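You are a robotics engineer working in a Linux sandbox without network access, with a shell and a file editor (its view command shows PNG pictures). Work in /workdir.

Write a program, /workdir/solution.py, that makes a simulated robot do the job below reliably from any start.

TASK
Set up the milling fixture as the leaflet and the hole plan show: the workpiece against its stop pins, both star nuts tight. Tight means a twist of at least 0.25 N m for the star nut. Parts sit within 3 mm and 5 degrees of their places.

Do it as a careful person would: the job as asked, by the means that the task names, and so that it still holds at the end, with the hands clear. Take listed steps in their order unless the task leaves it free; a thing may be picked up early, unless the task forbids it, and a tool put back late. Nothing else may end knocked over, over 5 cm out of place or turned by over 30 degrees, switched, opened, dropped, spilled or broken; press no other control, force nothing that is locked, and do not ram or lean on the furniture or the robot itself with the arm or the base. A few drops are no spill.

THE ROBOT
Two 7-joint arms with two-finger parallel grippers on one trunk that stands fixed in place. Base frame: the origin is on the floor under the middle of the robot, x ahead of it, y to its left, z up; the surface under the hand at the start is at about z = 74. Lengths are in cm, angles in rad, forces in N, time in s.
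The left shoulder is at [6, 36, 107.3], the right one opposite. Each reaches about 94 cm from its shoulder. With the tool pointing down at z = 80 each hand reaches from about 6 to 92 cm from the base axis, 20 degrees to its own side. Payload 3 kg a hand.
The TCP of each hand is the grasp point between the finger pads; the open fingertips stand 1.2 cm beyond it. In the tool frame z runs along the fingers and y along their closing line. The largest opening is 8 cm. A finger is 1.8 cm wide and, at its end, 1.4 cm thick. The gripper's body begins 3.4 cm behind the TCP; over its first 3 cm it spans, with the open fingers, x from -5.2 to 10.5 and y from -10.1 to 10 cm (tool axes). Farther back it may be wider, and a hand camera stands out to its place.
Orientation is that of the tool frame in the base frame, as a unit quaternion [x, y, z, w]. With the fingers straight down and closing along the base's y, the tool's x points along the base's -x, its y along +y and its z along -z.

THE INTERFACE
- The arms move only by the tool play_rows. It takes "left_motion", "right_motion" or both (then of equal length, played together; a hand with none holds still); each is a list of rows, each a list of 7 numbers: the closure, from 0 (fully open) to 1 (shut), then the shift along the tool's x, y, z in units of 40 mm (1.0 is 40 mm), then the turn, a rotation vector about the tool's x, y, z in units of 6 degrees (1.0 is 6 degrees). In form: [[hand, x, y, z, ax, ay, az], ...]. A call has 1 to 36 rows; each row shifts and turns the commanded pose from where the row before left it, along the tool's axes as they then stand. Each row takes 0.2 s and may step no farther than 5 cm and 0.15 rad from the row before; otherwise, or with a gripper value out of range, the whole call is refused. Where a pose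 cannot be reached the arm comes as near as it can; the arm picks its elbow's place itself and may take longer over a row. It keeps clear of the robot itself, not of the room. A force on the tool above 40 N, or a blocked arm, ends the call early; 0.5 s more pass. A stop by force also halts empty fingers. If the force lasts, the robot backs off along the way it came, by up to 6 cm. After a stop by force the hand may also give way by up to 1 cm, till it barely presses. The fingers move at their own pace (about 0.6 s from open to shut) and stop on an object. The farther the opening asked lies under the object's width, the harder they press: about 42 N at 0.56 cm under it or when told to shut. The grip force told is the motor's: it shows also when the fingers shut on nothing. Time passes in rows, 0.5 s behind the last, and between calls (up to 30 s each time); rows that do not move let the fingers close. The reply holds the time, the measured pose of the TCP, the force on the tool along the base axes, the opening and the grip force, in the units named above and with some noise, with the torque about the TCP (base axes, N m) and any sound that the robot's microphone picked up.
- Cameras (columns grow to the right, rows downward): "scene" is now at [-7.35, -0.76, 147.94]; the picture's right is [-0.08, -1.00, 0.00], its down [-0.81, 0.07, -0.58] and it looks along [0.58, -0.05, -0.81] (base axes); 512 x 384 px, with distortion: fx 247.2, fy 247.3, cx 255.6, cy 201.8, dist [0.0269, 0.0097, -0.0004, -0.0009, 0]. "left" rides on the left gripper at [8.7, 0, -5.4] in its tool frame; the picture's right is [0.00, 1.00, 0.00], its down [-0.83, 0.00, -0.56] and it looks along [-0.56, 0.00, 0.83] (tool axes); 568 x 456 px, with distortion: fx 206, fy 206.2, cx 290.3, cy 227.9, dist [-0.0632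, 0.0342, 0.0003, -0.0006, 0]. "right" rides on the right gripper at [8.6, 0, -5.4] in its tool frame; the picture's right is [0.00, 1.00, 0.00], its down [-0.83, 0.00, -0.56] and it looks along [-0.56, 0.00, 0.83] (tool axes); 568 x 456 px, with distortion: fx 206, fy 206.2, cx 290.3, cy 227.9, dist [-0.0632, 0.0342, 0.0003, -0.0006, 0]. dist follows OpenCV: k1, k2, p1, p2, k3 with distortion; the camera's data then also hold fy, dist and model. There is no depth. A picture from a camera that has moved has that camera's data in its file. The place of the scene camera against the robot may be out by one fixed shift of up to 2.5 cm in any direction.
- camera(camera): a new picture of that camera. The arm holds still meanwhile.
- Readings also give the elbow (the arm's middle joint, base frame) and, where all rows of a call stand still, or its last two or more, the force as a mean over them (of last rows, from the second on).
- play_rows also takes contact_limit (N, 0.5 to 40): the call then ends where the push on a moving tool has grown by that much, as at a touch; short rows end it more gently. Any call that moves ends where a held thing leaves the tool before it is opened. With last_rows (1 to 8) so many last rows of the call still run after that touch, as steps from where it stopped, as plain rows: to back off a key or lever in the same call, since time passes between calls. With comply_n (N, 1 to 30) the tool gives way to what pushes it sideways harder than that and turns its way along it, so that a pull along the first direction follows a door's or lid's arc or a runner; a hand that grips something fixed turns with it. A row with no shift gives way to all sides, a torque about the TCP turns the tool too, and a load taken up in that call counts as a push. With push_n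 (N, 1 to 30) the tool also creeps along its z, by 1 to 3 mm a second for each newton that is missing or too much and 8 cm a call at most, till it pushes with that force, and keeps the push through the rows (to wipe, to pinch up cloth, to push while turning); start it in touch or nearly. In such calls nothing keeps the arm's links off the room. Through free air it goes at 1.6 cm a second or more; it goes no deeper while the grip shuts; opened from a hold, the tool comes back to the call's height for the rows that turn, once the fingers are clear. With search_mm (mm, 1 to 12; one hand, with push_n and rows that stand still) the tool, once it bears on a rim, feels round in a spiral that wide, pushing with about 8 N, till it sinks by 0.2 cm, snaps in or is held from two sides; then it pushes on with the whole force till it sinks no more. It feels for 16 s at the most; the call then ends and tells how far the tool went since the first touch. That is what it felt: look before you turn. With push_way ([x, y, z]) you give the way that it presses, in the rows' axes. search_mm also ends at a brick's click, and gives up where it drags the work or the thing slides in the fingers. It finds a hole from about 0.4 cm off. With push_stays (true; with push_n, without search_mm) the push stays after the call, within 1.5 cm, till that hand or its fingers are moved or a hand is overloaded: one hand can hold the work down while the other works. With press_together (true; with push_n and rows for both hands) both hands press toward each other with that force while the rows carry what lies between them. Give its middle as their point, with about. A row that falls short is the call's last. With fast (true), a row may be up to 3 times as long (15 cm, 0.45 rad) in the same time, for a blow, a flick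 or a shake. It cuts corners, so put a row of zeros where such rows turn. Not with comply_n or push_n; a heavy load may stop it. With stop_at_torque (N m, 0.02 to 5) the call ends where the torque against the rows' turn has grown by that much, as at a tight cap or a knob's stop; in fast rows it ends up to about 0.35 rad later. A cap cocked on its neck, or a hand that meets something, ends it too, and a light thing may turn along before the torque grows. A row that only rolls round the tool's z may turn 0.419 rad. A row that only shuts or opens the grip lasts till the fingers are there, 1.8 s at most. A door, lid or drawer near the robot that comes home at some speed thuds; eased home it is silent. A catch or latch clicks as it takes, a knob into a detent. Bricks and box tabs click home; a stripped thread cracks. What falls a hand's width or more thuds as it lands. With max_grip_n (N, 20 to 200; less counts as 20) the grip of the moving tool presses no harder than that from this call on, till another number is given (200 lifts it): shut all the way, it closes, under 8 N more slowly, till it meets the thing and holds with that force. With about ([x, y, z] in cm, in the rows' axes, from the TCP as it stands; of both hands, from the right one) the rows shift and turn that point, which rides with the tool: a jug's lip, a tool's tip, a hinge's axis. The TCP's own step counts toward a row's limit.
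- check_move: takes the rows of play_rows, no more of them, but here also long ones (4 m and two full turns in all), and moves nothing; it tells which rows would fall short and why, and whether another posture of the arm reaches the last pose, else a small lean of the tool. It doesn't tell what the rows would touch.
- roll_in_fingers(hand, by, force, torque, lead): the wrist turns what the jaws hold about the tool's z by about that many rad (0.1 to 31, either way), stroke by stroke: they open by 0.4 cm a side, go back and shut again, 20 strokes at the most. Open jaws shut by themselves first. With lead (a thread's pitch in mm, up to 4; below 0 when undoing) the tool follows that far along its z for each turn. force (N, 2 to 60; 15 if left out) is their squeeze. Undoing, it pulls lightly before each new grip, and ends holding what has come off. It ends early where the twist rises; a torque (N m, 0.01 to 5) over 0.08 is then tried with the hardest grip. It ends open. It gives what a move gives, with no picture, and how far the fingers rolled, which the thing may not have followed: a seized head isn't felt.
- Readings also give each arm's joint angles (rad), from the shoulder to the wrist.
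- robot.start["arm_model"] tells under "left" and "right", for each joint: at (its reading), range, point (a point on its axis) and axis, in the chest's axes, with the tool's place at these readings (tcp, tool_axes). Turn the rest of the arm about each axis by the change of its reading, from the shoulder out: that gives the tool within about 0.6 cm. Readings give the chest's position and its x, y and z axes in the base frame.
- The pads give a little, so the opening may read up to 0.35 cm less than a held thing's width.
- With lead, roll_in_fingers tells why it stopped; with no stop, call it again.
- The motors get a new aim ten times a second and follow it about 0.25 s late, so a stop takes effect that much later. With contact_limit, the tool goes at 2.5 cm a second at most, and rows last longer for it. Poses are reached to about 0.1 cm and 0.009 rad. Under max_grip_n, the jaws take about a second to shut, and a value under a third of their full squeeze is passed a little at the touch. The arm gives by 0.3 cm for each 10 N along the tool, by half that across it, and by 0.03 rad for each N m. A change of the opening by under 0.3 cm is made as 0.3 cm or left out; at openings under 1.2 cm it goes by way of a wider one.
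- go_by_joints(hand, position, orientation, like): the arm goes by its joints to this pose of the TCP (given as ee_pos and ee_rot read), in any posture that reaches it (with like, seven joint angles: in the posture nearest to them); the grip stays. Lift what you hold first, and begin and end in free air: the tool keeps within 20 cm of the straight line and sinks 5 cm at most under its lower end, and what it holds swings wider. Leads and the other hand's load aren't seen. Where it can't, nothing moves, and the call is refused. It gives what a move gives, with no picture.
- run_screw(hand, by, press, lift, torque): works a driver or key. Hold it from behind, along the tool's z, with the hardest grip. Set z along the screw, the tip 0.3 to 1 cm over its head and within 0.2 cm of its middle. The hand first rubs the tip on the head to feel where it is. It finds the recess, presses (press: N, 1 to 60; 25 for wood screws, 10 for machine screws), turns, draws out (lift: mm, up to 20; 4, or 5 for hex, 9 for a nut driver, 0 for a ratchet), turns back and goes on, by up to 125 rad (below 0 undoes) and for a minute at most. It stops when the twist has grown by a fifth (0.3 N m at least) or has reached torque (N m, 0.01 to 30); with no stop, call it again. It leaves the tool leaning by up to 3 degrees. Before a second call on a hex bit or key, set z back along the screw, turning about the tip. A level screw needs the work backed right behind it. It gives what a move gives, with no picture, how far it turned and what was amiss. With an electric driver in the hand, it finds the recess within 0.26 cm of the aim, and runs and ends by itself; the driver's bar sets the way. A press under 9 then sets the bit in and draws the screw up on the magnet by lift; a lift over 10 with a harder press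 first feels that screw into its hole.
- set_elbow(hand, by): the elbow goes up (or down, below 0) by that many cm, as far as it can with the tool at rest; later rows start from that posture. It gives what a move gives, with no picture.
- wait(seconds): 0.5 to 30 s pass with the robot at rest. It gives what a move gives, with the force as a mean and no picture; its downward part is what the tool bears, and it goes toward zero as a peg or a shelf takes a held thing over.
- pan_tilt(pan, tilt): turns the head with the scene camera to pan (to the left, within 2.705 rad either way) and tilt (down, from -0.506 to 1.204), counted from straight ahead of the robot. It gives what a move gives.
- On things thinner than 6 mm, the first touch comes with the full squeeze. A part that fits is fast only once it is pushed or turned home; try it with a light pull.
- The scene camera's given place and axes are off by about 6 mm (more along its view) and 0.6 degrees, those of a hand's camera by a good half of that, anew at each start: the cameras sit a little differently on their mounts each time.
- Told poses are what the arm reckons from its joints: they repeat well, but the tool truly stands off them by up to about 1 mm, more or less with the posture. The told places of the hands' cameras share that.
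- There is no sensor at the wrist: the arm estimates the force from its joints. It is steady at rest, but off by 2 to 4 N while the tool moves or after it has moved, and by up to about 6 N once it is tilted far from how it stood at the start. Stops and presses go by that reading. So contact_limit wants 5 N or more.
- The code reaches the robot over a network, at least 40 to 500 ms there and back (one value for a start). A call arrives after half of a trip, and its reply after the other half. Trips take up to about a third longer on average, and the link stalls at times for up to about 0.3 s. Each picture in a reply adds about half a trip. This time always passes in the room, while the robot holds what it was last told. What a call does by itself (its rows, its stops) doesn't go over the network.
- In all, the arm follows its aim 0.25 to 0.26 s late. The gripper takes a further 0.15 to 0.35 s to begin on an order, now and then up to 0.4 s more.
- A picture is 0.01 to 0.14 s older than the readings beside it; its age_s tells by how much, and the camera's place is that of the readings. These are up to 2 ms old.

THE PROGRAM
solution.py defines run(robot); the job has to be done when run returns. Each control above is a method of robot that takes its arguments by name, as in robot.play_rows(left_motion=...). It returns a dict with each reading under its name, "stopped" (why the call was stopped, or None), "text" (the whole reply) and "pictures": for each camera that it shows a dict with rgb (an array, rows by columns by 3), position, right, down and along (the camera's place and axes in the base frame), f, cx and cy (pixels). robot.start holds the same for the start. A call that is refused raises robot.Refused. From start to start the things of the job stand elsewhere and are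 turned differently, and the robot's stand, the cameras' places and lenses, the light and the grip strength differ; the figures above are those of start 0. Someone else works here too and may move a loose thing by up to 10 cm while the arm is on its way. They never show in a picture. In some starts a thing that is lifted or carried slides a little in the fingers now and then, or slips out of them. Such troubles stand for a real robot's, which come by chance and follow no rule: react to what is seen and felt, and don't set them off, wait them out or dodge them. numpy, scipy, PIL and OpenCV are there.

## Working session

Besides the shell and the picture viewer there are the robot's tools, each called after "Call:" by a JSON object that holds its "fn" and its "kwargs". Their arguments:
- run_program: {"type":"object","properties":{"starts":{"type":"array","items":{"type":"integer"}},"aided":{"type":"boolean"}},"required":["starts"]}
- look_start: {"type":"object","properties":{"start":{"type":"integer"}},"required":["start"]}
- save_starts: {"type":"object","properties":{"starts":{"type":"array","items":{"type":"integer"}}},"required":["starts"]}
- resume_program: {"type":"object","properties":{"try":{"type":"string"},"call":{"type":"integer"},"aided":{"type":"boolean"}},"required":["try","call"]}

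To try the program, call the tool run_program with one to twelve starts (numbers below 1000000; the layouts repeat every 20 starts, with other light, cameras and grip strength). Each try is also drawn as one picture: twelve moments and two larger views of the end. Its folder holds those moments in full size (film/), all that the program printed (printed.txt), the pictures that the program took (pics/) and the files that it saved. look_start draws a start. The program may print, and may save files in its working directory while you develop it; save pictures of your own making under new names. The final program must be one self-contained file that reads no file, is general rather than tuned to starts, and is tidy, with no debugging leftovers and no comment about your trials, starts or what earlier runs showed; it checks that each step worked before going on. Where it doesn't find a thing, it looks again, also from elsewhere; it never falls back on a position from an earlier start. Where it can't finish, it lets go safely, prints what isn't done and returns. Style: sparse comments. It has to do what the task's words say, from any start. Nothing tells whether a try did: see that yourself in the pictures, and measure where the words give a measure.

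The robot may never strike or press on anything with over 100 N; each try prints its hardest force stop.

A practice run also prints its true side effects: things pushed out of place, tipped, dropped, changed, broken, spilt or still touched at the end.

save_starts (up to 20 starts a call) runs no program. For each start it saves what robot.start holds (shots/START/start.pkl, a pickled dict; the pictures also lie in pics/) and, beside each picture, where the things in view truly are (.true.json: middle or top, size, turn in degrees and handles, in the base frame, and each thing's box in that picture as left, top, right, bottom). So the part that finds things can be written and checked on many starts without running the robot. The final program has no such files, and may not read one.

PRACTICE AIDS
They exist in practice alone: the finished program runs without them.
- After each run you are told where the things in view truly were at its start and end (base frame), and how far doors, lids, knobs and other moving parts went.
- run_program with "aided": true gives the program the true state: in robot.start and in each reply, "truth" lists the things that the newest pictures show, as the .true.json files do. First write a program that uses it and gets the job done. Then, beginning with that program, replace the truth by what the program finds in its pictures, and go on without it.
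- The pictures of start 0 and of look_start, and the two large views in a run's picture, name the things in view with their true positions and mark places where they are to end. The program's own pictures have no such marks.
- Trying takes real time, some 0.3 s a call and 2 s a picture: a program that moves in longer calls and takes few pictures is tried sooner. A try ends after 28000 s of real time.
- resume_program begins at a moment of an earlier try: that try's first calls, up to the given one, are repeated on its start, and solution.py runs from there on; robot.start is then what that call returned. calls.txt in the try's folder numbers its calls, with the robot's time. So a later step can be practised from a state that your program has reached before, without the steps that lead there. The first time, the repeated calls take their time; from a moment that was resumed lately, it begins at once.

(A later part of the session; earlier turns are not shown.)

```bash
cd /workdir && cat src/f_plan.py
```

```text
ROOMY = 0.15
FINGERS, BODY = slice(3), slice(3, None)


def hand_blocks(gap):
    """Low and high corners of the gripper's blocks in the tool frame, for its half with y above zero."""
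    w = gap / 2
    return np.array([
        [(-0.9, w, -0.6), (0.9, w + 1.5, TIP)],
        [(-1.0, w, -1.4), (1.0, w + 2.1, -0.6)],
        [(-1.1, w, -3.4), (1.1, w + 2.7, -1.4)],
        [(-1.8, 0, -10), (1.8, 10.1, -3.4)],
        [(-5.2, 0, -10), (0, 1.9, -4.3)],
        [(0, 0, -10), (10.5, 2.5, -4.7)],
        [(-5.5, 0, -25), (5.5, 5.5, -8.5)]])


def hand_points(gap, blocks=slice(None)):
    cube = np.array(list(itertools.product(np.linspace(0, 1, 5), repeat=3)))
    half = np.vstack([low + cube * (high - low) for low, high in hand_blocks(gap)[blocks]])
    return np.vstack([half, half * [1, -1, 1]])


def clearance(p, R, gap, points, table):
    """Distance from the gripper to the nearest point; what the fingertips stay above does not count for them."""
    points = points[norm(points - p - 4 * UP) < 17]
    q = (points - p) @ R
    q[:, 1] = np.abs(q[:, 1])
    nearest = 3.0
    for i, (low, high) in enumerate(hand_blocks(gap)):
        bottom = p[2] + (corners(low, high) @ (R[2] * [1, np.sign(-R[2, 1]), 1])).min()
        near = q[points[:, 2] > bottom - 0.08] if i == 0 else q
        distances = norm(np.maximum(np.maximum(low - near, near - high), 0))
        nearest = min(nearest, distances.min(initial=3.0), bottom - table + (3.0 if i == 0 and bottom > table + 0.04 else 0))
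    return nearest


class Grip:
    """A way to hold a shape: its pose in the tool frame, the width between the pads and a cost."""

    def __init__(self, shape, p, R, width, cost, upright=True):
        self.held = Part(shape, np.zeros(3), np.eye(3)).within(np.array(p, float), R)
        self.width, self.cost, self.upright = width, cost, upright


def upright_grips(shape):
    low = max(shape.grip_low + (0.17 if shape is WASHER else 0.25), shape.grip_high - 1.7) + 0.1 * (shape is WORK)
    heights = [(low, 0.0)] + [(low + 0.7, 0.1)] * (shape.grip_high - low > 1.6)
    leans = (0.0, 0.25, -0.2, 0.45, 0.62) if shape in PINS else (0.0, 0.2, -0.15, 0.38)
    sides = [(0.0, shape.width, 0.0)] + [(math.pi, shape.width, 0.0)] * (shape is CLAMP) + [(shape.flat, 2 * shape.radius, 0.5)] * (shape is NUT)
    return [Grip(shape, (0, 0, z + TIP * math.cos(lean) + 0.9 * abs(math.sin(lean))), tool_frame(yaw, lean), width, cost + more + abs(lean))
            for yaw, width, more in sides for z, cost in heights for lean in leans]


def stem_grips(shape):
    """Grips on the shank or hub of a part that has fallen over, leaving its head free for the other hand."""
    if shape not in PINS + (NUT,):
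        return []
    width, side = np.ptp(shape.prisms[0][0][:, 1]), rz(shape.flat)
    grips = [Grip(shape, (0, 0, shape.grip_low - 0.25 - TIP), np.eye(3), width, 0.0, False)]
    for way, lean, deep in itertools.product((-1, 1), (0.0, 0.3, -0.27), (min(shape.radius - 0.2, 0.8), 0.35)):
        R = ry(way * (LYING + lean)) @ DOWN
        z = shape.grip_low - 0.3 - (corners((-0.9, 0, -0.5), (0.9, 0, TIP)) @ R[2]).max()
        grips.append(Grip(shape, side @ (way * (TIP - deep), 0, z), side @ R, width, 0.1 * (way > 0) + abs(lean) - 0.5 * deep, False))
    return grips


def presses(part):
    """Poses of the part in the frame of a shut hand whose fingertips rest on it."""
    top = np.array([*part.centre[:2], part.cloud[:, 2].max()])
    return [part.within(top + rz(yaw) @ [aside, 0, TIP * math.cos(lean) + 0.9 * abs(math.sin(lean))], tool_frame(yaw, lean))
            for yaw in np.arange(0, 2 * math.pi, math.pi / 8) for lean, aside in ((0.0, 0.0), (0.0, 0.5), (0.4, 0.8), (-0.25, -0.8))]


def tool_for(part, held):
    """The tool's pose that has a held part where this part is."""
    R = part.R @ held.R.T
    return part.p - R @ held.p, R


def spins(part, period):
    """The part in all turns about its own axis that come to the same."""
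    R = part.R if period else rz(math.atan2(part.R[1, 2], part.R[0, 2]) if part.tilt > 0.03 else 0.0) @ ry(part.tilt)
    period = period or math.pi / 12
    return [Part(part.shape, part.p, R @ rz(a), part.floor) for a in np.arange(0, 2 * math.pi - 0.01, period)]


def best_pose(arm, parts, held, width, points, table):
    """Of these turns of a part, the one where the hand has most room: its merit, the part and the room."""
    best = (-1.0, None, 0.0)
    points = points[norm(points - parts[0].centre) < 22]
    for part in parts:
        p, R = tool_for(part, held)
        if R[2, 2] > -0.8 or abs(R[2, 1]) > 0.3:
            continue
        slack = min(arm.slack(p, R), arm.slack(p + 3 * UP, R))
        if slack > 0:
            room = clearance(p, R, width + 0.7, points, table)
            strain = 0.4 * max(0.5 - slack, 0) + 0.008 * max(5 - arm.sign * p[1], 0) + 0.02 * norm(rotvec(arm.R.T @ R)) + 0.5 * abs(R[2, 1])
            merit = (min(room, 0.9) + 0.05 * room) * (1 - strain)
            best = max(best, (merit, part, room), key=lambda q: q[0])
    return best


def meeting(giver, taker, grip, place):
    """The giver's pose, and the turn of its part, for passing the part at this place with both hands leaning alike."""
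    options = []
    for part in spins(giver.held, giver.held.shape.period):
        p, R = tool_for(part, grip.held)
        fingers, body = (clearance(p, R, grip.width + 1.6, hand_points(giver.held_width, blocks), -100.0) for blocks in (FINGERS, BODY))
        lean = math.acos(np.clip(R[2, 2], -1, 1)) / 2
        pointing = np.array([0, -giver.sign * math.sin(lean), -math.cos(lean)])
        for twist in np.arange(0, 2 * math.pi, math.pi / 12):
            frame = rot(swing(-UP, pointing)) @ tool_frame(twist)
            origin = place - frame @ part.centre
            slack = min(giver.slack(origin, frame), taker.slack(origin + frame @ p, frame @ R), 0.5)
            facing = (frame @ R)[:, 2] @ (pointing * [1, -1, 1])
            options.append((min(body, 2.0) + 2 * min(fingers, 0.2) + 3 * slack + 10 * facing, origin, frame, part))
    return max(options, key=lambda q: q[0])[1:]
```

```bash
cd /workdir && cat src/g_job.py
```

```text
HOLE_PLAN = (
    (PAD, ("C3", "B5", "C7"), -SHANK),
    (STOP, ("B2", "D3", "D7"), -SHANK),
    (WORK, ("C5",), 1.2),
    (HEEL, ("C1", "C9"), -SHANK),
    (CLAMP, STUDS, 3.0),
    (WASHER, STUDS, 4.2),
    (NUT, STUDS, 5.0),
    (SETTER, ("A8",), -SHANK),
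    (BALL, ("E1",), -SHANK),
)
WORK_MIDDLE = (-0.05, -0.85, 0.0)
TORQUE = 0.45
LEAD = 1.25


class Job:
    def __init__(self, robot):
        self.link = Link(robot)
        self.arms = [Arm(self.link, side) for side in ("right", "left")]
        self.todo = [(shape, hole, seat) for shape, holes, seat in HOLE_PLAN for hole in holes]
        self.bench, self.distances, self.misses = None, itertools.cycle((25, 21, 28)), 0

    def other(self, arm):
        return self.arms[arm is self.arms[0]]

    def wanted(self):
        shapes = [shape for shape, _, _ in self.todo]
        return {shape: shapes.count(shape) for shape in shapes}

    def goal(self, shape, hole, seat):
        bench = self.bench
        p = bench.hole(hole, seat) + bench.R @ WORK_MIDDLE * (shape is WORK)
        return Part(shape, p, bench.R @ rz(math.pi * (hole == STUDS[0])), bench.middle[2])

    def solids(self, but=None):
        return np.vstack([self.bench.obstacles(but), self.bench.walls])

    # Moving about

    def travel(self, arm, p, R, above=0.0):
        """Across to a place, or to at least that much above it; a load is carried low and slowly."""
        skyline, body = self.bench.skyline(), hand_points(8 * (1 - arm.closure))
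        body, margin, step = (np.vstack([body, arm.held.cloud]), 1.3, 3.0) if arm.held else (body, 3.5, 4.0)

        def raised(q, turn):
            points = q + body @ turn.T
            return q + UP * max((skyline(points) - points[:, 2]).max() + margin, 0)

        def route(back):
            stops = [(first - [back, 0, 0], arm.aim_R), (last - [back, 0, 0], R), (last, R)]
            poses = [(first, arm.eased(first, arm.aim_R))] + arm.path(stops, step, first)
            levels = ndimage.maximum_filter1d([raised(*pose)[2] for pose in poses], 3)
            return [(np.array([q[0], q[1], z]), turn) for (q, turn), z in zip(poses, levels)]

        def room(poses):
            return min([1.5] + [clearance(*pose, 8.0, self.bench.walls, 0.0) for pose in poses[1:-1]])

        first, last = raised(arm.aim_p, arm.aim_R), raised(p + UP * above, R)
        poses = max(map(route, (0, 4, 9)), key=room)
        if poses[0][0][2] > arm.aim_p[2] + 0.5:
            arm.follow(arm.path(poses[:1], step))
        end = last if above else p
        arm.follow(poses[1:] + [(end, arm.eased(end, R))])

    def park(self, arm):
        if not arm.parked:
            place = arm.shoulder + [24, 28 * arm.sign, -9]
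            if self.bench:
                self.travel(arm, place, DOWN)
            else:
                arm.move((place, DOWN))
            if arm.twisted:
                arm.untwist()
            arm.parked = True

    def take_turn(self, arm):
        """Clears the way for this arm."""
        self.park(self.other(arm))
        if arm.twisted:
            self.park(arm)

    def look_at(self, arm, target, yaw, lean, distance):
        """A picture of a place, from as near this side and distance as the arm can get."""
        R = tool_frame(yaw, lean)
        p = arm.nearest(target - R @ [8.65 - 0.39 * distance, 0, 0.92 * distance - 5.4], R)
        while clearance(p, R, 8.0, self.bench.walls, 0.0) < 2.0:
            p[0] -= 1
        arm.set_gap(8.0)
        self.travel(arm, p, R)
        return arm.look()

    def look_round(self, arm, target, distance):
        self.take_turn(arm)
        ahead = math.atan2(*(target - arm.shoulder)[1::-1])
        sides = ((1.4, 0.3), (0.0, 0.6), (-0.7, 0.0), (-1.9, 0.3))
        return [self.look_at(arm, target, ahead + arm.sign * turn, lean, distance) for turn, lean in sides]

    def sweep(self, arm, spots, distance):
        self.take_turn(arm)
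        middle = self.bench.middle
        return [self.look_at(arm, np.array([middle[0] + x, middle[1] + arm.sign * y, self.bench.table]), 0.0, 0.3, distance) for x, y in spots]

    # Finding things

    def find_plate(self):
        arm = self.arms[0]
        self.park(self.other(arm))
        for x, y, z in ((40, -5, 97), (40, 15, 97), (40, -25, 97), (52, -5, 97), (52, 15, 99), (52, -25, 99), (36, -5, 102)):
            arm.move((np.array([x, y, z], float), tool_frame(0.0, 0.15)))
            grid = find_grid(arm.look(), TABLE + PLATE_THICK)
            if grid:
                return grid
        raise Trouble("the grid plate was not found")

    def get_bearings(self):
        """Calibrates each hand's camera on the plate and surveys the table."""
        self.bench = Bench(*self.find_plate())
        found = []
        for arm in self.arms:
            views = []
            for distance in (24, 28, 21):
                views += self.look_round(arm, self.bench.middle, distance)
                views += self.sweep(arm, ((-13, 10), (6, 20), (-13, 30), (6, 40), (-10, 48)), distance + 6)
                result = calibrate(views, self.bench.middle[2])
                if result:
                    break
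            else:
                raise Trouble(f"the {arm.side} camera could not be set against the plate")
            arm.mount, arm.wood = result[0], wood_tone(views, *result[1:])
            found.append((views, *result[1:]))
        middle = (found[0][1] + found[1][1]) / 2
        self.bench = Bench(middle, found[0][2] + wrap(found[1][2] - found[0][2]) / 2)
        for arm, (views, own, _) in zip(self.arms, found):
            arm.bias = middle - own
            arm.aim_p = arm.aim_p + arm.bias
            for view in views:
                view.p, view.wood = view.p + arm.bias, arm.wood
        views = found[0][0] + found[1][0]
        self.bench.map_room(views)
        self.bench.update(views, self.wanted(), self.bench.low, self.bench.high)

    def survey(self):
        distance = next(self.distances)
        spots = [(x, y) for i, y in enumerate(range(3, 60, 13)) for x in (-15, 8)[::1 - 2 * (i % 2)]]
        views = [view for arm in sorted(self.arms, key=lambda a: a.parked) for view in self.sweep(arm, spots, distance)]
        self.bench.map_room(views)
        return self.bench.update(views, self.wanted(), self.bench.low, self.bench.high)

    def hunt(self, arm, place):
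        """Looks for what has gone astray: round this place first, then on the whole table."""
        place = np.array([place[0], place[1], self.bench.support(place)])
        if not self.bench.update(self.look_round(arm, place, 23), self.wanted(), place[:2] - 17, place[:2] + 17):
            self.survey()

    # Taking things up

    def placing(self, arm, goal, held, width):
        """The best turn of a goal for this hold; a star nut has to sit on the wrist's axis."""
        if goal.shape is NUT and (held.R[2, 2] > -0.999 or norm(held.p[:2]) > 0.15):
            return -1.0, None, 0.0
        turns = spins(goal, 0.0 if goal.shape is NUT else goal.shape.period)
        return best_pose(arm, turns, held, width, self.solids(), self.bench.table)

    def choose(self, goal):
        """The arm, part and grip that serve this goal best."""
        shape, options, places = goal.shape, [], {}
        grips = upright_grips(shape) + stem_grips(shape)
        for part in (q for q in self.bench.loose if q.shape is shape):
            points, turns = self.solids(part), spins(part, shape.period)
            for arm in self.arms:
                for grip in grips:
                    merit, turned, room = best_pose(arm, turns, grip.held, max(grip.width, 1.4), points, self.bench.table)
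                    if merit < ROOMY:
                        continue
                    if grip.upright and (arm, grip) not in places:
                        places[arm, grip] = self.placing(arm, goal, grip.held, grip.width)[0]
                    place = places.get((arm, grip), 0.0)
                    worth = min(merit, place) + 0.2 * (merit + place) if place > ROOMY else merit - 3
                    options.append((worth - grip.cost - 0.15 * arm.parked + 3 * min(part.score, 0.45), arm, part, grip, turned, room))
        return max(options, key=lambda q: q[0])[1:] if options else None

    def pick(self, arm, part, grip, turned, room):
        bench, spin = self.bench, part.R.T @ turned.R
        gap = min(max(grip.width, 1.4) + 0.7 + 2 * np.clip(room - 0.4, 0, 0.6), 8.0)

        def aim(views):
            seen = bench.track(part, views)
            if not seen:
                raise Trouble(f"the {part.shape.name} is not where it was")
            R = seen.R @ spin if part.shape.period else rot(swing(turned.R[:, 2], seen.R[:, 2])) @ turned.R
            seen = Part(part.shape, seen.p, R)
            return (seen, *tool_for(seen, grip.held))

        self.take_turn(arm)
        arm.set_gap(8.0)
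        self.travel(arm, *tool_for(turned, grip.held), above=8.0)
        views = [arm.look()]
        seen, p, R = aim(views)
        lift = unit(UP - R[:, 1] * R[2, 1]) * (max(seen.cloud[:, 2].max() - p[2], 0) + TIP + 0.8)
        arm.set_gap(gap)
        arm.move((p + lift + 2 * UP, R))
        arm.approach(p + lift, R)
        arm.trim(p + lift, 0.08)
        arm.approach(arm.aim_p - lift, R, 0.35)
        seen, p, R = aim(views + [arm.look()])
        if norm((p - arm.p)[:2]) > 0.11 or arm.link.last["stopped"]:
            arm.feel(arm.aim_p + [*(p - arm.p)[:2], 0.1 * bool(arm.link.last["stopped"])])
        arm.shut_on(seen, grip.width)
        bench.loose.remove(part)
        if part.cloud[:, 2].min() < bench.support(part.centre) - 0.5:
            arm.shift(seen.R[:, 2] * (SHANK + 0.3))

    def hand_over(self, giver):
        """Passes a part held by its stem to the other hand, which takes its head."""
        taker, grip = self.other(giver), upright_grips(giver.held.shape)[0]
        origin, frame, turned = meeting(giver, taker, grip, np.array([self.bench.middle[0] - 8, 0.0, self.bench.table + 14]))
        p, R = tool_for(turned, grip.held)
        both = origin + np.vstack([hand_points(8.0), p + hand_points(8.0) @ R.T]) @ frame.T
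        self.travel(giver, origin + UP * ((self.bench.skyline()(both) - both[:, 2]).max() + 4), frame)
        giver.follow_slide(giver.look())
        part = Part(turned.shape, giver.held.p, rot(swing(turned.R[:, 2], giver.held.R[:, 2])) @ turned.R).out_of(giver.p, giver.R)
        p, R = tool_for(part, grip.held)
        back = -R[:, 2] * (part.shape.height + 0.5)
        try:
            taker.set_gap(8.0)
            self.travel(taker, p + 4 * back + 3 * UP, R)
            taker.move((p + back, R))
            seen = part.moved().fit([taker.look()], NEARLY)
            part = seen if seen.sharp > SHARP else part
            p, R = tool_for(part, grip.held)
            taker.set_gap(grip.width + 1.6)
            taker.move((p + back, R))
            taker.trim(p + back, 0.08)
            taker.approach(taker.aim_p - back, R, 0.5)
            giver.check_hold()
            taker.shut_on(part, grip.width)
        finally:
            self.withdraw(giver if taker.held else taker, grip.width + 1.6)
        taker.held_look = taker.seen_held(taker.look(), taker.held)
        return taker

    def withdraw(self, arm, gap):
        arm.open_to(gap)
        arm.shift(-arm.aim_R[:, 2] * 12)
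        arm.move((arm.aim_p + [0, 6 * arm.sign, 3], tool_frame(-arm.sign * math.pi / 2)))
        self.park(arm)

    # Putting things down

    def lower(self, arm, goal, entry, guided):
        """Brings the held part to its goal; it has to find its hole or stud from entry cm above that."""
        def sight():
            view = arm.look()
            if arm.follow_slide(view) and guided and self.placing(arm, goal, arm.held, arm.held_width)[0] < 0:
                raise Trouble(f"the {goal.shape.name} has slid in the fingers")
            p, R = tool_for(goal, arm.held)
            return p + UP * (entry + 0.5), R, self.bench.drift(view) * guided

        def gap():
            return arm.held.out_of(arm.p, arm.R).p[2] - goal.p[2] - drift[2]

        self.travel(arm, *tool_for(goal, arm.held), above=entry + 2.5)
        for _ in range(3):
            over, R, drift = sight()
            arm.approach(over + drift, R)
            if guided:
                over, R, nearer = sight()
                drift = (drift + 3 * nearer) / 4
                arm.feel(over + drift, R)
                arm.trim(over + drift)
            arm.feel(arm.aim_p - UP * (gap() + 0.5), step=0.25)
            if gap() > 0.3 and entry:
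                arm.stay(2, push_n=8.0, search_mm=3.5, push_way=(-arm.R[2]).tolist())
            if gap() < 0.4:
                return
            arm.shift(UP * (entry + 2.5 - gap()))
        raise Trouble(f"the {goal.shape.name} did not go home")

    def let_go(self, arm, room):
        arm.open_to(min(arm.held_width + 0.8 + 2 * np.clip(room - 0.4, 0, 0.4), 8.0))
        arm.shift(UP * 6)

    def set_down(self, arm, goal=None):
        """Stands the held part on a free spot, from where one of the arms can take it to its goal."""
        shape, table, points, options = arm.held.shape, self.bench.table, self.solids(), []
        grip_places = [(a, g) for a in self.arms for g in upright_grips(shape)[:2] if goal and self.placing(a, goal, g.held, g.width)[0] > ROOMY]
        upright = arm.held.R[2, 2] < -0.7
        for spot in self.bench.free_spots(8):
            for yaw in np.arange(0, 2 * math.pi, math.pi / 4):
                part = Part(shape, spot, rz(yaw) if upright else tool_frame(yaw) @ arm.held.R, table)
                part.p += spot - [*part.centre[:2], part.cloud[:, 2].min()]
                if cKDTree(points[:, :2]).query(part.cloud[:, :2])[0].min() > 1.5:
                    merit, _, room = best_pose(arm, [part], arm.held, arm.held_width, points, table)
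                    turns = spins(part, shape.period)[::1 if shape.period else 4]
                    onward = max([0.0] + [best_pose(a, turns, g.held, g.width, points, table)[0] for a, g in grip_places if merit > ROOMY])
                    options.append((merit + 2 * onward, part, room))
        merit, part, room = max(options, key=lambda q: q[0], default=(0.0, None, 0.0))
        if merit < ROOMY:
            arm.feel(arm.aim_p - UP * (arm.p[2] - table))
            self.let_go(arm, 0.0)
            raise Trouble(f"there was no open place for the {shape.name}")
        self.lower(arm, part, 0.0, False)
        arm.shift(UP * 0.05)
        self.let_go(arm, room)
        part.resting, part.score = True, 1.0
        self.bench.loose.append(part)

    def seat_workpiece(self, arm, goal):
        """Slides the workpiece up to its stop pins, then squares it with one finger."""
        along, back = self.bench.R[:, 0], self.bench.R[:, 1]
        self.lower(arm, goal.moved(0.35 * (along - back)), 0.0, True)
        arm.feel(arm.aim_p + 0.1 * UP)
        arm.feel(arm.aim_p + 0.7 * back, step=0.1)
        arm.feel(arm.aim_p - 0.1 * back)
        arm.feel(arm.aim_p - 0.8 * along, step=0.1)
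        arm.feel(arm.aim_p - 0.3 * UP, step=0.1)
        arm.open_to(arm.held_width + 1.4)
        arm.feel(arm.aim_p + 1.4 * back, limit=11.0, step=0.1)
        arm.shift(-0.7 * back)
        arm.shift(UP * 6)

    def run_down(self, arm, goal):
        """Starts the star nut on its stud and turns it until it is tight."""
        self.lower(arm, goal.moved(UP * (STUD_TOP - 5.0)), 0.0, True)
        arm.held = None
        for _ in range(8):
            reply = self.link.call("roll_in_fingers", hand=arm.side, by=25.0, torque=TORQUE, lead=LEAD)
            arm.resync()
            if "torque asked" in (reply["stopped"] or ""):
                break
        else:
            raise Trouble("the star nut did not get tight")
        arm.open_to(6.0)
        arm.shift(UP * 6)

    def at_goal(self, part, goal):
        turn = wrap(heading(goal.R.T @ part.R), goal.shape.period) if goal.shape in (WORK, CLAMP) else 0.0
        return part.sharp > SHARP and norm(part.centre - goal.centre) < (0.16 if goal.shape in PINS else 0.25) and part.tilt < 0.07 and abs(turn) < 0.07

    def deliver(self, arm, goal):
        merit, turned, room = self.placing(arm, goal, arm.held, arm.held_width)
        if merit < 0.5 * ROOMY:
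            self.set_down(arm, goal)
            return
        if goal.shape is WORK:
            self.seat_workpiece(arm, turned)
        elif goal.shape is NUT:
            self.run_down(arm, turned)
        else:
            self.lower(arm, turned, SHANK if goal.shape in PINS else self.bench.middle[2] + STUD_TOP - goal.p[2], True)
            self.let_go(arm, room)
        arm.open_to(8.0)
        view = arm.look()
        drift = self.bench.drift(view)
        guesses = spins(goal.moved(drift), 0.0)[:4] if goal.shape is NUT else [goal.moved(drift)]
        seen = max((guess.fit([view], FLAT) for guess in guesses), key=lambda q: q.sharp)
        seen.p -= drift
        if not self.at_goal(seen, goal):
            raise Trouble(f"the {goal.shape.name} is not seen in its place")
        self.bench.loose.append(seen)

    def drag(self, part):
        """Presses on a part that no grip can reach and draws it into the open."""
        bench, points, options = self.bench, self.solids(part), []
        for arm in self.arms:
            options += [(best_pose(arm, [part], held, -0.7, points, bench.table)[0], arm, held) for held in presses(part)]
        merit, arm, held = max(options, key=lambda q: q[0])
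        if merit < 0:
            raise Trouble(f"the {part.shape.name} is out of reach")
        p, R = tool_for(part, held)
        way = bench.way_out(part, lambda s: min(clearance(p + s, R, 0.0, points, bench.table), arm.slack(p + s, R)) > 0.1)
        self.take_turn(arm)
        arm.set_gap(0.0)
        self.travel(arm, p, R, above=2.0)
        if arm.feel(p - 0.8 * UP, R, step=0.25):
            poses = [(arm.aim_p, arm.aim_R)] * 4 + arm.path([(arm.aim_p + s, R) for s in way], 0.75)
            arm.play(poses, push_n=7.0, push_way=(-arm.R[2]).tolist())
        arm.shift(UP * 4)
        self.hunt(arm, arm.p)

    def recover(self, arm, goal):
        place = arm.p
        if arm.held:
            self.set_down(arm, goal)
        else:
            arm.open_to(min(max(arm.read("width") + 1.0, 3.0), 8.0))
            self.hunt(arm, place)

    def attempt(self, goal):
        """One step towards this goal: a part taken up and put down, a drag, or a look."""
        choice, parts = self.choose(goal), [q for q in self.bench.loose if q.shape is goal.shape]
        if choice and self.misses < 3:
            arm, part, grip = choice[:3]
            self.misses += 1
            self.pick(*choice)
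            self.misses = 0
            arm = arm if grip.upright else self.hand_over(arm)
            if part.shape is NUT and part.tilt > 0.05:
                self.set_down(arm, goal)
            else:
                self.deliver(arm, goal)
        elif parts:
            self.misses = 0
            self.drag(choice[1] if choice else max(parts, key=lambda q: q.score))
        else:
            self.survey()

    def install(self, goal):
        upset = False
        for _ in range(20):
            done = [part for part in self.bench.loose if part.shape is goal.shape and self.at_goal(part, goal)]
            if done:
                self.bench.loose.remove(done[0])
                self.bench.placed.append(done[0])
                return
            try:
                if upset:
                    self.recover(max(self.arms, key=lambda a: (a.held is not None, not a.parked)), goal)
                else:
                    self.attempt(goal)
                upset = False
            except Trouble as trouble:
                print(f"{trouble}; trying again")
                upset = True
        raise Trouble(f"the {goal.shape.name} could not be put in")

    def work(self):
        self.get_bearings()
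        while self.todo:
            self.install(self.goal(*self.todo[0]))
            self.todo.pop(0)

    def stand_clear(self):
        for arm in self.arms:
            with contextlib.suppress(Trouble):
                if arm.held:
                    self.set_down(arm)
        for arm in self.arms:
            with contextlib.suppress(Trouble):
                self.park(arm)


def run(robot):
    job = Job(robot)
    try:
        job.work()
    except Trouble as trouble:
        print(f"Stopped: {trouble}. Not done: " + ", ".join(f"{shape.name} {hole}" for shape, hole, _ in job.todo))
    job.stand_clear()
```

```bash
cd /workdir && cat dev/trace.py dev/ed.py dev/p2.py lg why; ls runs
```

```text
import builtins, pickle, traceback, time as _t
PARK = {}; LOG = []; SHOTS = []; JOB = []
def print(*a):
    LOG.append('!! ' + ' '.join(str(x) for x in a)); builtins.print(*a)
def log(*a):
    t = JOB[0].link.last['time'] if JOB else 0
    LOG.append(f'{t:6.1f} ' + ' '.join(fmt(x) for x in a))
def fmt(x):
    if isinstance(x, Part): return f'<{x.shape.name} {fmt(x.p)} t{math.degrees(x.tilt):.0f} h{math.degrees(heading(x.R)):.0f} s{x.score:.2f} e{x.sharp:.2f}{"r" * x.resting}>'
    if isinstance(x, Arm): return x.side
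    if isinstance(x, Grip): return f'grip({fmt(x.held.p)} c{x.cost:.2f} {x.upright})'
    if isinstance(x, View): return f'#{getattr(x, "n", "")}'
    if isinstance(x, np.ndarray):
        if x.shape == (3, 3): return f'R(y{math.degrees(heading(x @ DOWN)):.0f} l{math.degrees(math.acos(np.clip(-x[2, 2], -1, 1))):.0f})'
        return '[' + ' '.join(f'{v:.2f}' for v in x.ravel()[:10]) + ']'
    if isinstance(x, (float, np.floating)): return f'{x:.2f}'
    if isinstance(x, (list, tuple)): return '(' + ' '.join(fmt(v) for v in x) + ')'
    if isinstance(x, dict): return '{' + ' '.join(f'{getattr(k, "name", k)}:{fmt(v)}' for k, v in x.items()) + '}'
    return str(x)
def traced(cls, name, before=False, after=None):
    f = getattr(cls, name)
    def g(self, *a, **k):
        if before: log('>', name, *a)
        r = f(self, *a, **k)
        x = after(self, r, a) if after else None
        if x: log(' ', name, *x)
        return r
    setattr(cls, name, g)
_init = Job.__init__
def __init(self, robot): _init(self, robot); JOB.append(self)
Job.__init__ = __init
_look = Arm.look
def __look(self):
    v = _look(self); v.n = len(SHOTS)
    SHOTS.append(dict(side=self.side, mount=self.mount, bias=self.bias, wood=self.wood, p=self.p, R=self.R, width=self.read('width'), told=v.told_p, time=self.link.last['time']))
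    return v
Arm.look = __look
_call = Link.call
NCALL = [0]
def __call(self, name, **k):
    r = _call(self, name, **k); side = k.get('hand') or ('left' if 'left_motion' in k else 'right')
    extra = [f'{a[:70]}:{str(b)[:90]}' for a, b in r.items() if a not in self.robot.start and 'joints allow' not in a and 'mean' not in a and 'stopped in row' not in a and 'stops so far' not in a and a != 'truth']
    if r['stopped'] or extra or name != 'play_rows' or 'push_n' in k:
        log('    ', name, side, {a: b for a, b in k.items() if 'motion' not in a and a != 'hand'}, r[side + '_ee_pos'], r[side + '_wrist_force'], 'w', r[side + '_width'], (r['stopped'] or '')[:60], *extra)
    return r
Link.call = __call
for n in ('install', 'pick', 'hand_over', 'set_down', 'hunt', 'survey', 'run_down', 'drag'): traced(Job, n, True)
traced(Job, 'lower', True, lambda s, r, a: [a[0].held.out_of(a[0].p, a[0].R), a[0].R, 'q', a[0].read('joint angles')])
traced(Job, 'at_goal', False, lambda s, r, a: [r, a[0], a[0].centre - a[1].centre] if norm(a[0].centre - a[1].centre) < 3 else [])
traced(Job, 'park', False, lambda s, r, a: [a[0], a[0].read('joint angles')] if a[0].read('joint angles') != PARK.get(a[0]) and not PARK.update({a[0]: a[0].read('joint angles')}) and abs(a[0].read('joint angles')[2]) > 0.7 else [])
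traced(Arm, 'untwist', True)
traced(Job, 'get_bearings', False, lambda s, r, a: [s.bench.middle] + [[x.mount, x.bias, x.wood] for x in s.arms])
traced(Bench, 'track', False, lambda s, r, a: [a[1], r])
traced(Bench, 'drift', False, lambda s, r, a: [a[0], r])
traced(Bench, 'update', False, lambda s, r, a: [a[0], r] + ['\n          ' + fmt(q) for q in s.loose])
traced(Arm, 'shut_on', False, lambda s, r, a: [s.R, s.held_width, s.held, s.held_look])
_seen = Arm.follow_slide
def __seen(self, view):
    h, b = self.held, self.held_look; n = self.seen_held(view, b); r = _seen(self, view)
    log('  slide', view, n.centre - b.centre, math.degrees(rotvec(n.R @ b.R.T)[1]), n.sharp, *(['SLID', self.held.centre - h.centre, math.degrees(rotvec(self.held.R @ h.R.T)[1]), self.held_look.sharp] if self.held is not h else []))
    return r
Arm.follow_slide = __seen
_survey = Job.survey; NS = [0]
def __survey(self):
    NS[0] += 1
    if NS[0] > 3: raise SystemError('too many surveys')
    return _survey(self)
Job.survey = __survey
_run = run
def run(robot):
    try: _run(robot)
    except Exception: LOG.append(traceback.format_exc()); builtins.print(traceback.format_exc()[-600:])
    finally:
        log('END cpu', _t.process_time())
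        open('log.txt', 'w').write('\n'.join(LOG))
        b = JOB[0].bench
        pickle.dump(dict(shots=SHOTS, middle=b and b.middle, yaw=b and heading(b.R)), open('shots.pkl', 'wb'))
def sub(path, old, new, count=1):
    s=open(path).read(); assert old in s, (path, old); open(path,'w').write(s.replace(old,new,count))
def between(path, a, b, new):
    s=open(path).read(); i=s.index(a); j=s.index(b,i) if b else len(s); open(path,'w').write(s[:i]+new+s[j:])
A,B,C,S,D,E,F,G=['/workdir/src/'+n+'.py' for n in 'a_geom b_view c_parts c_search d_bench e_arm f_plan g_job'.split()]

def run(robot):
    np.set_printoptions(precision=1,suppress=True,linewidth=200)
    J=Job(robot); out=[]
    J.get_bearings(); B=J.bench; L=J.arms[1]
    def things():
        r=robot.camera(camera='scene'); return [t for t in r.get('truth',[]) if t['name'] in ('rest pad','stop pin','heel post','tool setter','datum ball')]
    conds=[(1,1,0),(6,1,0),(1,4,0),(6,4,0),(1,1,1),(3,1,0),(4,1,1),(1,1,1),(3,2,0),(1,2,0)]
    for k,shape in enumerate((HEEL,STOP,PAD,HEEL,STOP,PAD,STOP,PAD,SETTER,BALL)):
        h,step,edge=conds[k]
        try:
            ch=J.choose(J.goal(shape,'C3',-1.5))
            if not ch or not ch[2].upright: continue
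            arm=ch[0]; J.park(J.other(arm)); J.park(arm); before=things()
            J.pick(*ch)
            top,R,half=B.blocks[1]
            spot=np.array([top[0]-5.2,top[1]+3*(k-5),B.table+2]) if edge else B.free_spots(1)[0]
            p=spot+UP*h-arm.R@arm.held.p
            J.travel(arm,p+[0,3*step,0],arm.aim_R)
            arm.held=None
            rows=[[1.0,*(np.array([0,-step,0])@arm.R/4),0,0,0] for i in range(6)]
            for r in rows[1:]: r[0]=0.5
            J.link.call('play_rows',**{arm.side+'_motion':rows}); arm.resync(); arm.closure=0; arm.shift(UP*8); J.link.call('wait',seconds=3.0); J.park(arm)
            new=[t for t in things() if all(norm(np.array(t['centre'])-u['centre'])>0.5 for u in before)]
            out.append(f"{shape.name} h{h} v{step*5} edge{edge} at {spot[:2]} -> "+str([(t['name'],np.round(np.array(t['centre'])-spot,1).tolist(),t['tilt']) for t in new]))
            for t in new: B.placed.append(Part(NUT,np.array(t['centre'])-UP,np.eye(3)))
        except Trouble as e:
            out.append(f'trouble {e}'); arm.open_to(8.0)
    open('log.txt','w').write('\n'.join(out))
#!/bin/sh
# lg run pattern n : log from the first match on
grep -v '^          ' /workdir/runs/$1/log.txt | awk -v p="$2" 'index($0,p){f=1} f' | head -${3:-30} | cut -c1-${4:-210}
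#!/bin/sh
# why run pattern before after [nth]
grep -v '^          ' /workdir/runs/$1/log.txt | grep -v 'drift #' | sed 's/stopped in row \([0-9]*\) ([a-z]* hand): the force on the tool changed.*/TOUCH r\1/; s/stops so far[^N]*N//; s/play_rows//; s/  */ /g' | uniq | grep -m${5:-1} -B${3:-6} -A${4:-3} -e "$2" | cut -c1-${W:-230}
002_start8
003_start0
004_start0
005_start0
006_start1
006_start3
006_start8
007_start0
008_start0
009_start0
010_start2
010_start8
011_start0
011_start2
011_start5
011_start8
012_start14
013_start12
013_start7
014_start0
014_start3
014_start8
015_start21
015_start24
015_start26
015_start29
015_start30
015_start34
015_start36
015_start39
016_start42
016_start43
016_start45
016_start46
016_start47
016_start50
016_start51
016_start52
016_start53
016_start54
016_start55
016_start57
```

```bash
cd /workdir && grep -h 'park\|untwist' runs/016_*/log.txt | cut -c1-160 | head -40; W=220 ./why 016_start42 '!!' 10 14
```

```text
 358.1   park right (0.20 -0.82 -1.08 2.69 -0.82 1.09 -0.24)
 394.6   park right (0.20 -0.82 -1.08 2.69 -0.82 1.09 -0.24)
 460.0 > untwist
1020.0   park left (-1.55 -0.55 0.72 2.73 0.46 0.89 -1.21)
 407.7   park left (-0.17 -0.56 -0.72 2.74 -0.46 0.90 -0.51)
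 437.8   park left (-0.17 -0.56 -0.72 2.74 -0.46 0.89 -0.51)
 448.8   park left (-0.17 -0.56 -0.72 2.74 -0.46 0.89 -0.51)
 464.0   park left (-0.17 -0.56 -0.72 2.74 -0.46 0.89 -0.51)
 523.5   park left (-0.17 -0.56 -0.72 2.74 -0.46 0.89 -0.51)
 554.8   park left (-0.18 -0.56 -0.72 2.74 -0.46 0.89 -0.51)
 751.6   park left (-0.18 -0.55 -0.72 2.74 -0.46 0.89 -0.51)
1015.7   park right (0.21 -0.83 -1.08 2.69 -0.82 1.11 -0.24)
1042.3   park right (0.21 -0.83 -1.08 2.69 -0.82 1.10 -0.24)
 502.0 > untwist
 953.0   park right (0.07 -0.70 -0.96 2.72 -0.69 1.00 -0.34)
 985.0   park right (0.07 -0.70 -0.96 2.72 -0.69 1.00 -0.34)
1019.5   park right (0.07 -0.70 -0.96 2.72 -0.69 1.00 -0.34)
 219.1   park right (-0.12 -0.57 -0.78 2.73 -0.50 0.89 -0.48)
 243.3   park right (-0.12 -0.56 -0.77 2.73 -0.50 0.89 -0.48)
 779.5 > untwist
 204.6 > untwist
 216.7 > untwist
 264.9 > untwist
 368.3   park left (0.17 -0.81 -1.05 2.70 -0.79 1.07 -0.26)
 393.8   park left (0.17 -0.80 -1.05 2.70 -0.79 1.07 -0.26)
 430.9   park left (0.17 -0.80 -1.05 2.70 -0.79 1.07 -0.26)
 485.1   park left (0.17 -0.80 -1.05 2.70 -0.79 1.07 -0.26)
 516.5   park left (0.17 -0.80 -1.05 2.70 -0.79 1.07 -0.27)
 540.2   park left (0.17 -0.80 -1.05 2.70 -0.79 1.06 -0.27)
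 565.9   park left (0.17 -0.80 -1.05 2.70 -0.79 1.06 -0.27)
 595.9   park left (0.16 -0.80 -1.05 2.71 -0.79 1.06 -0.27)
 775.0   park left (0.16 -0.79 -1.05 2.71 -0.78 1.06 -0.27)
 958.2   park left (0.16 -0.79 -1.04 2.71 -0.78 1.06 -0.27)
 988.9   park left (0.16 -0.79 -1.04 2.71 -0.78 1.06 -0.27)
1023.3   park left (0.16 -0.79 -1.04 2.71 -0.78 1.06 -0.27)
 416.8 > untwist
 974.2 > untwist
 310.0   park right (0.06 -0.67 -0.94 2.71 -0.65 0.98 -0.36)
1187.5   park left (-0.15 -0.56 -0.74 2.73 -0.47 0.90 -0.51)
1236.2   park right (-1.55 -0.54 0.72 2.73 0.46 0.88 -1.20)
 207.0 > lower left <stop pin [58.56 6.01 74.68] t0 h-15 s0.00 e0.00> 1.50 True
 211.8 slide #46 [0.00 -0.01 0.03] -0.15 0.72
 213.8 slide #47 [-0.01 0.02 0.02] -0.26 0.59
 217.9 left {contact_limit:7.00} (58.64 6.07 78.84) (-0.90 1.30 1.40) w 2.00 TOUCH r11
 217.9 lower <stop pin [58.64 6.06 74.71] t0 h-15 s0.00 e0.00> R(y-15 l0) q (0.31 0.63 0.20 1.98 -0.23 0.55 0.41)
 221.6 at_goal True <stop pin [58.56 6.03 74.68] t0 h-91 s0.53 e0.56> [-0.00 0.03 -0.00]
 221.6 > install <stop pin [58.57 -5.99 74.68] t0 h-90 s0.00 e0.00>
 221.6 > pick left <stop pin [37.20 22.35 74.01] t0 h4 s0.62 e0.62r> grip([0.00 0.00 4.10] c0.10 True) <stop pin [37.20 22.35 74.01] t0 h-15 s0.00 e0.00> 3.00
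 225.0 track (#49) <stop pin [37.24 22.34 74.01] t0 h3 s0.49 e0.52r>
 229.9 track (#49 #50) None
!! the stop pin is not where it was; trying again
 231.2 > hunt left [37.29 22.36 78.07]
 244.3 update (#51 #52 #53 #54) True 
 244.3 > pick left <stop pin [39.15 28.63 77.87] t180 h-179 s0.66 e0.68r> grip([0.00 0.00 -0.05] c0.00 False) <stop pin [39.15 28.63 77.87] t180 h79 s0.00 e0.00> 3.00
 249.6 track (#55) <stop pin [39.14 28.67 77.87] t180 h-178 s0.56 e0.60r>
 254.9 track (#55 #56) <stop pin [39.15 28.64 77.87] t180 h-178 s0.48 e0.50r>
 256.6 shut_on R(y-101 l0) 0.92 <stop pin [-0.04 -0.00 -0.02] t0 h0 s0.00 e0.00> <stop pin [-0.12 0.02 -0.10] t0 h0 s0.00 e0.32>
 256.6 > hand_over left
 265.6 slide #58 [0.09 -0.05 0.09] 1.80 0.69 SLID [0.09 0.00 0.09] 1.80 0.69
 278.3 shut_on R(y90 l87) 2.03 <stop pin [0.07 0.00 3.39] t180 h-180 s0.00 e0.00> <stop pin [0.11 -0.05 3.41] t179 h-180 s0.00 e0.64>
 290.4 > lower right <stop pin [58.57 -5.99 74.68] t0 h180 s0.00 e0.00> 1.50 True
 294.9 slide #62 [0.05 0.03 0.05] -2.63 0.74
 297.2 slide #63 [0.03 0.02 0.06] -2.92 0.53
 302.9 right {contact_limit:7.00} (58.50 -6.06 78.13) (-0.60 -1.70 1.20) w 2.03 stopped in row 11 (right hand): the force on the tool change
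 302.9 lower <stop pin [58.55 -6.03 74.83] t0 h-180 s0.00 e0.00> R(y-180 l0) q (0.93 0.69 -0.41 1.97 0.48 0.58 -2.94)
```

```bash
cd /workdir && W=260 ./why 016_start43 '> run_down' 2 24; grep -h 'roll_in' runs/016_start4[235]/log.txt | cut -c1-420 | head -12
```

```text
 562.7 track (#101 #102) <star nut [55.76 -23.50 74.10] t0 h35 s0.67 e0.86r>
 565.0 shut_on R(y35 l0) 3.42 <star nut [0.04 -0.00 2.41] t180 h-180 s0.00 e0.00> <star nut [-0.01 0.13 2.45] t179 h-180 s0.00 e0.63>
 565.0 > run_down right <star nut [55.45 9.19 81.27] t0 h30 s0.00 e0.00>
 565.0 > lower right <star nut [55.45 9.19 82.27] t0 h30 s0.00 e0.00> 0.00 True
 569.9 slide #104 [0.04 0.01 0.02] 0.55 0.72
 572.1 slide #105 [0.04 0.02 0.02] -0.02 0.67
 578.0 right {contact_limit:7.00} (55.53 9.11 84.57) (3.40 -2.70 2.70) w 3.42 TOUCH r5
 578.0 lower <star nut [55.53 9.01 82.21] t0 h30 s0.00 e0.00> R(y30 l0) q (0.04 0.88 0.83 1.68 -0.78 0.95 0.66)
 644.3 roll_in_fingers right {by:25.00 torque:0.45 lead:1.25} (55.43 9.14 84.03) (0.60 -0.40 0.50) w 5.24 fingers rolled:17.628 strokes:7
 710.5 roll_in_fingers right {by:25.00 torque:0.45 lead:1.25} (55.33 9.07 83.64) (1.60 0.10 1.30) w 5.32 fingers rolled:15.708 strokes:6
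 747.7 roll_in_fingers right {by:25.00 torque:0.45 lead:1.25} (55.44 9.05 83.53) (1.40 -0.10 1.40) w 5.24 the twist at the wrist rose to the torque asked for fingers rolled:3.648 strokes:4
 751.6 at_goal True <star nut [55.44 9.14 81.27] t0 h-6 s0.54 e0.86> [-0.02 -0.05 0.00]
 751.6 > install <star nut [55.45 -8.81 81.27] t0 h-90 s0.00 e0.00>
 751.6 > pick right <star nut [65.42 -33.34 74.08] t0 h3 s0.80 e0.92r> grip([0.00 0.00 2.35] c0.00 True) <star nut [65.42 -33.34 74.08] t0 h3 s0.00 e0.00> 2.96
 751.6 park left (-0.18 -0.55 -0.72 2.74 -0.46 0.89 -0.51)
 756.0 track (#107) <star nut [65.40 -33.36 74.08] t0 h2 s0.70 e0.84r>
 761.3 track (#107 #108) <star nut [65.41 -33.35 74.08] t0 h2 s0.65 e0.83r>
 763.5 shut_on R(y2 l0) 3.39 <star nut [0.07 -0.00 2.39] t180 h-180 s0.00 e0.00> <star nut [0.02 0.10 2.40] t180 h-180 s0.00 e0.59>
 763.5 > run_down right <star nut [55.45 -8.81 81.27] t0 h0 s0.00 e0.00>
 763.5 > lower right <star nut [55.45 -8.81 82.27] t0 h0 s0.00 e0.00> 0.00 True
 768.1 slide #110 [-0.01 0.06 0.02] 0.11 0.63
 770.5 slide #111 [0.00 0.06 0.03] -0.04 0.65
 773.3 right {contact_limit:7.00} (55.48 -8.92 84.62) (1.00 -2.00 0.10) w 3.39 stopped in row 4 (right hand): the force on the tool passed 
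 773.3 lower <star nut [55.46 -8.99 82.28] t0 h0 s0.00 e0.00> R(y0 l0) q (0.40 0.40 0.10 2.17 -0.07 0.57 0.54)
 842.0 roll_in_fingers right {by:25.00 torque:0.45 lead:1.25} (55.49 -8.89 84.21) (0.00 0.10 0.70) w 5.24 fingers rolled:17.628 strokes:7
 908.3 roll_in_fingers right {by:25.00 torque:0.45 lead:1.25} (55.48 -8.86 83.78) (1.20 -1.30 -0.30) w 5.24 fingers rolled:15.708 strokes:6
 945.9 roll_in_fingers right {by:25.00 torque:0.45 lead:1.25} (55.48 -8.93 83.77) (1.90 0.70 -0.30) w 5.24 the twist at the wrist rose to the torque asked for fingers rolled:3.63 strokes:4
 661.2      roll_in_fingers right {by:25.00 torque:0.45 lead:1.25} (55.50 8.98 83.98) (-1.00 0.90 0.60) w 5.23  fingers rolled:19.024 strokes:7
 726.5      roll_in_fingers right {by:25.00 torque:0.45 lead:1.25} (55.49 8.93 83.66) (1.00 0.00 0.00) w 5.23  fingers rolled:15.708 strokes:6
 752.1      roll_in_fingers right {by:25.00 torque:0.45 lead:1.25} (55.48 8.94 83.64) (-0.90 0.40 -1.50) w 5.23 the twist at the wrist rose to the torque asked for fingers rolled:2.339 strokes:3
 843.1      roll_in_fingers right {by:25.00 torque:0.45 lead:1.25} (55.52 -9.00 84.03) (-1.30 -2.80 1.10) w 5.34  fingers rolled:17.628 strokes:7
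 908.8      roll_in_fingers right {by:25.00 torque:0.45 lead:1.25} (55.48 -9.03 83.69) (-0.20 -0.90 0.80) w 5.24  fingers rolled:15.708 strokes:6
 945.0      roll_in_fingers right {by:25.00 torque:0.45 lead:1.25} (55.46 -9.04 83.64) (-1.30 0.50 1.30) w 5.23 the twist at the wrist rose to the torque asked for fingers rolled:3.63 strokes:4
 644.3      roll_in_fingers right {by:25.00 torque:0.45 lead:1.25} (55.43 9.14 84.03) (0.60 -0.40 0.50) w 5.24  fingers rolled:17.628 strokes:7
 710.5      roll_in_fingers right {by:25.00 torque:0.45 lead:1.25} (55.33 9.07 83.64) (1.60 0.10 1.30) w 5.32  fingers rolled:15.708 strokes:6
 747.7      roll_in_fingers right {by:25.00 torque:0.45 lead:1.25} (55.44 9.05 83.53) (1.40 -0.10 1.40) w 5.24 the twist at the wrist rose to the torque asked for fingers rolled:3.648 strokes:4
 842.0      roll_in_fingers right {by:25.00 torque:0.45 lead:1.25} (55.49 -8.89 84.21) (0.00 0.10 0.70) w 5.24  fingers rolled:17.628 strokes:7
 908.3      roll_in_fingers right {by:25.00 torque:0.45 lead:1.25} (55.48 -8.86 83.78) (1.20 -1.30 -0.30) w 5.24  fingers rolled:15.708 strokes:6
 945.9      roll_in_fingers right {by:25.00 torque:0.45 lead:1.25} (55.48 -8.93 83.77) (1.90 0.70 -0.30) w 5.24 the twist at the wrist rose to the torque asked for fingers rolled:3.63 strokes:4
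```

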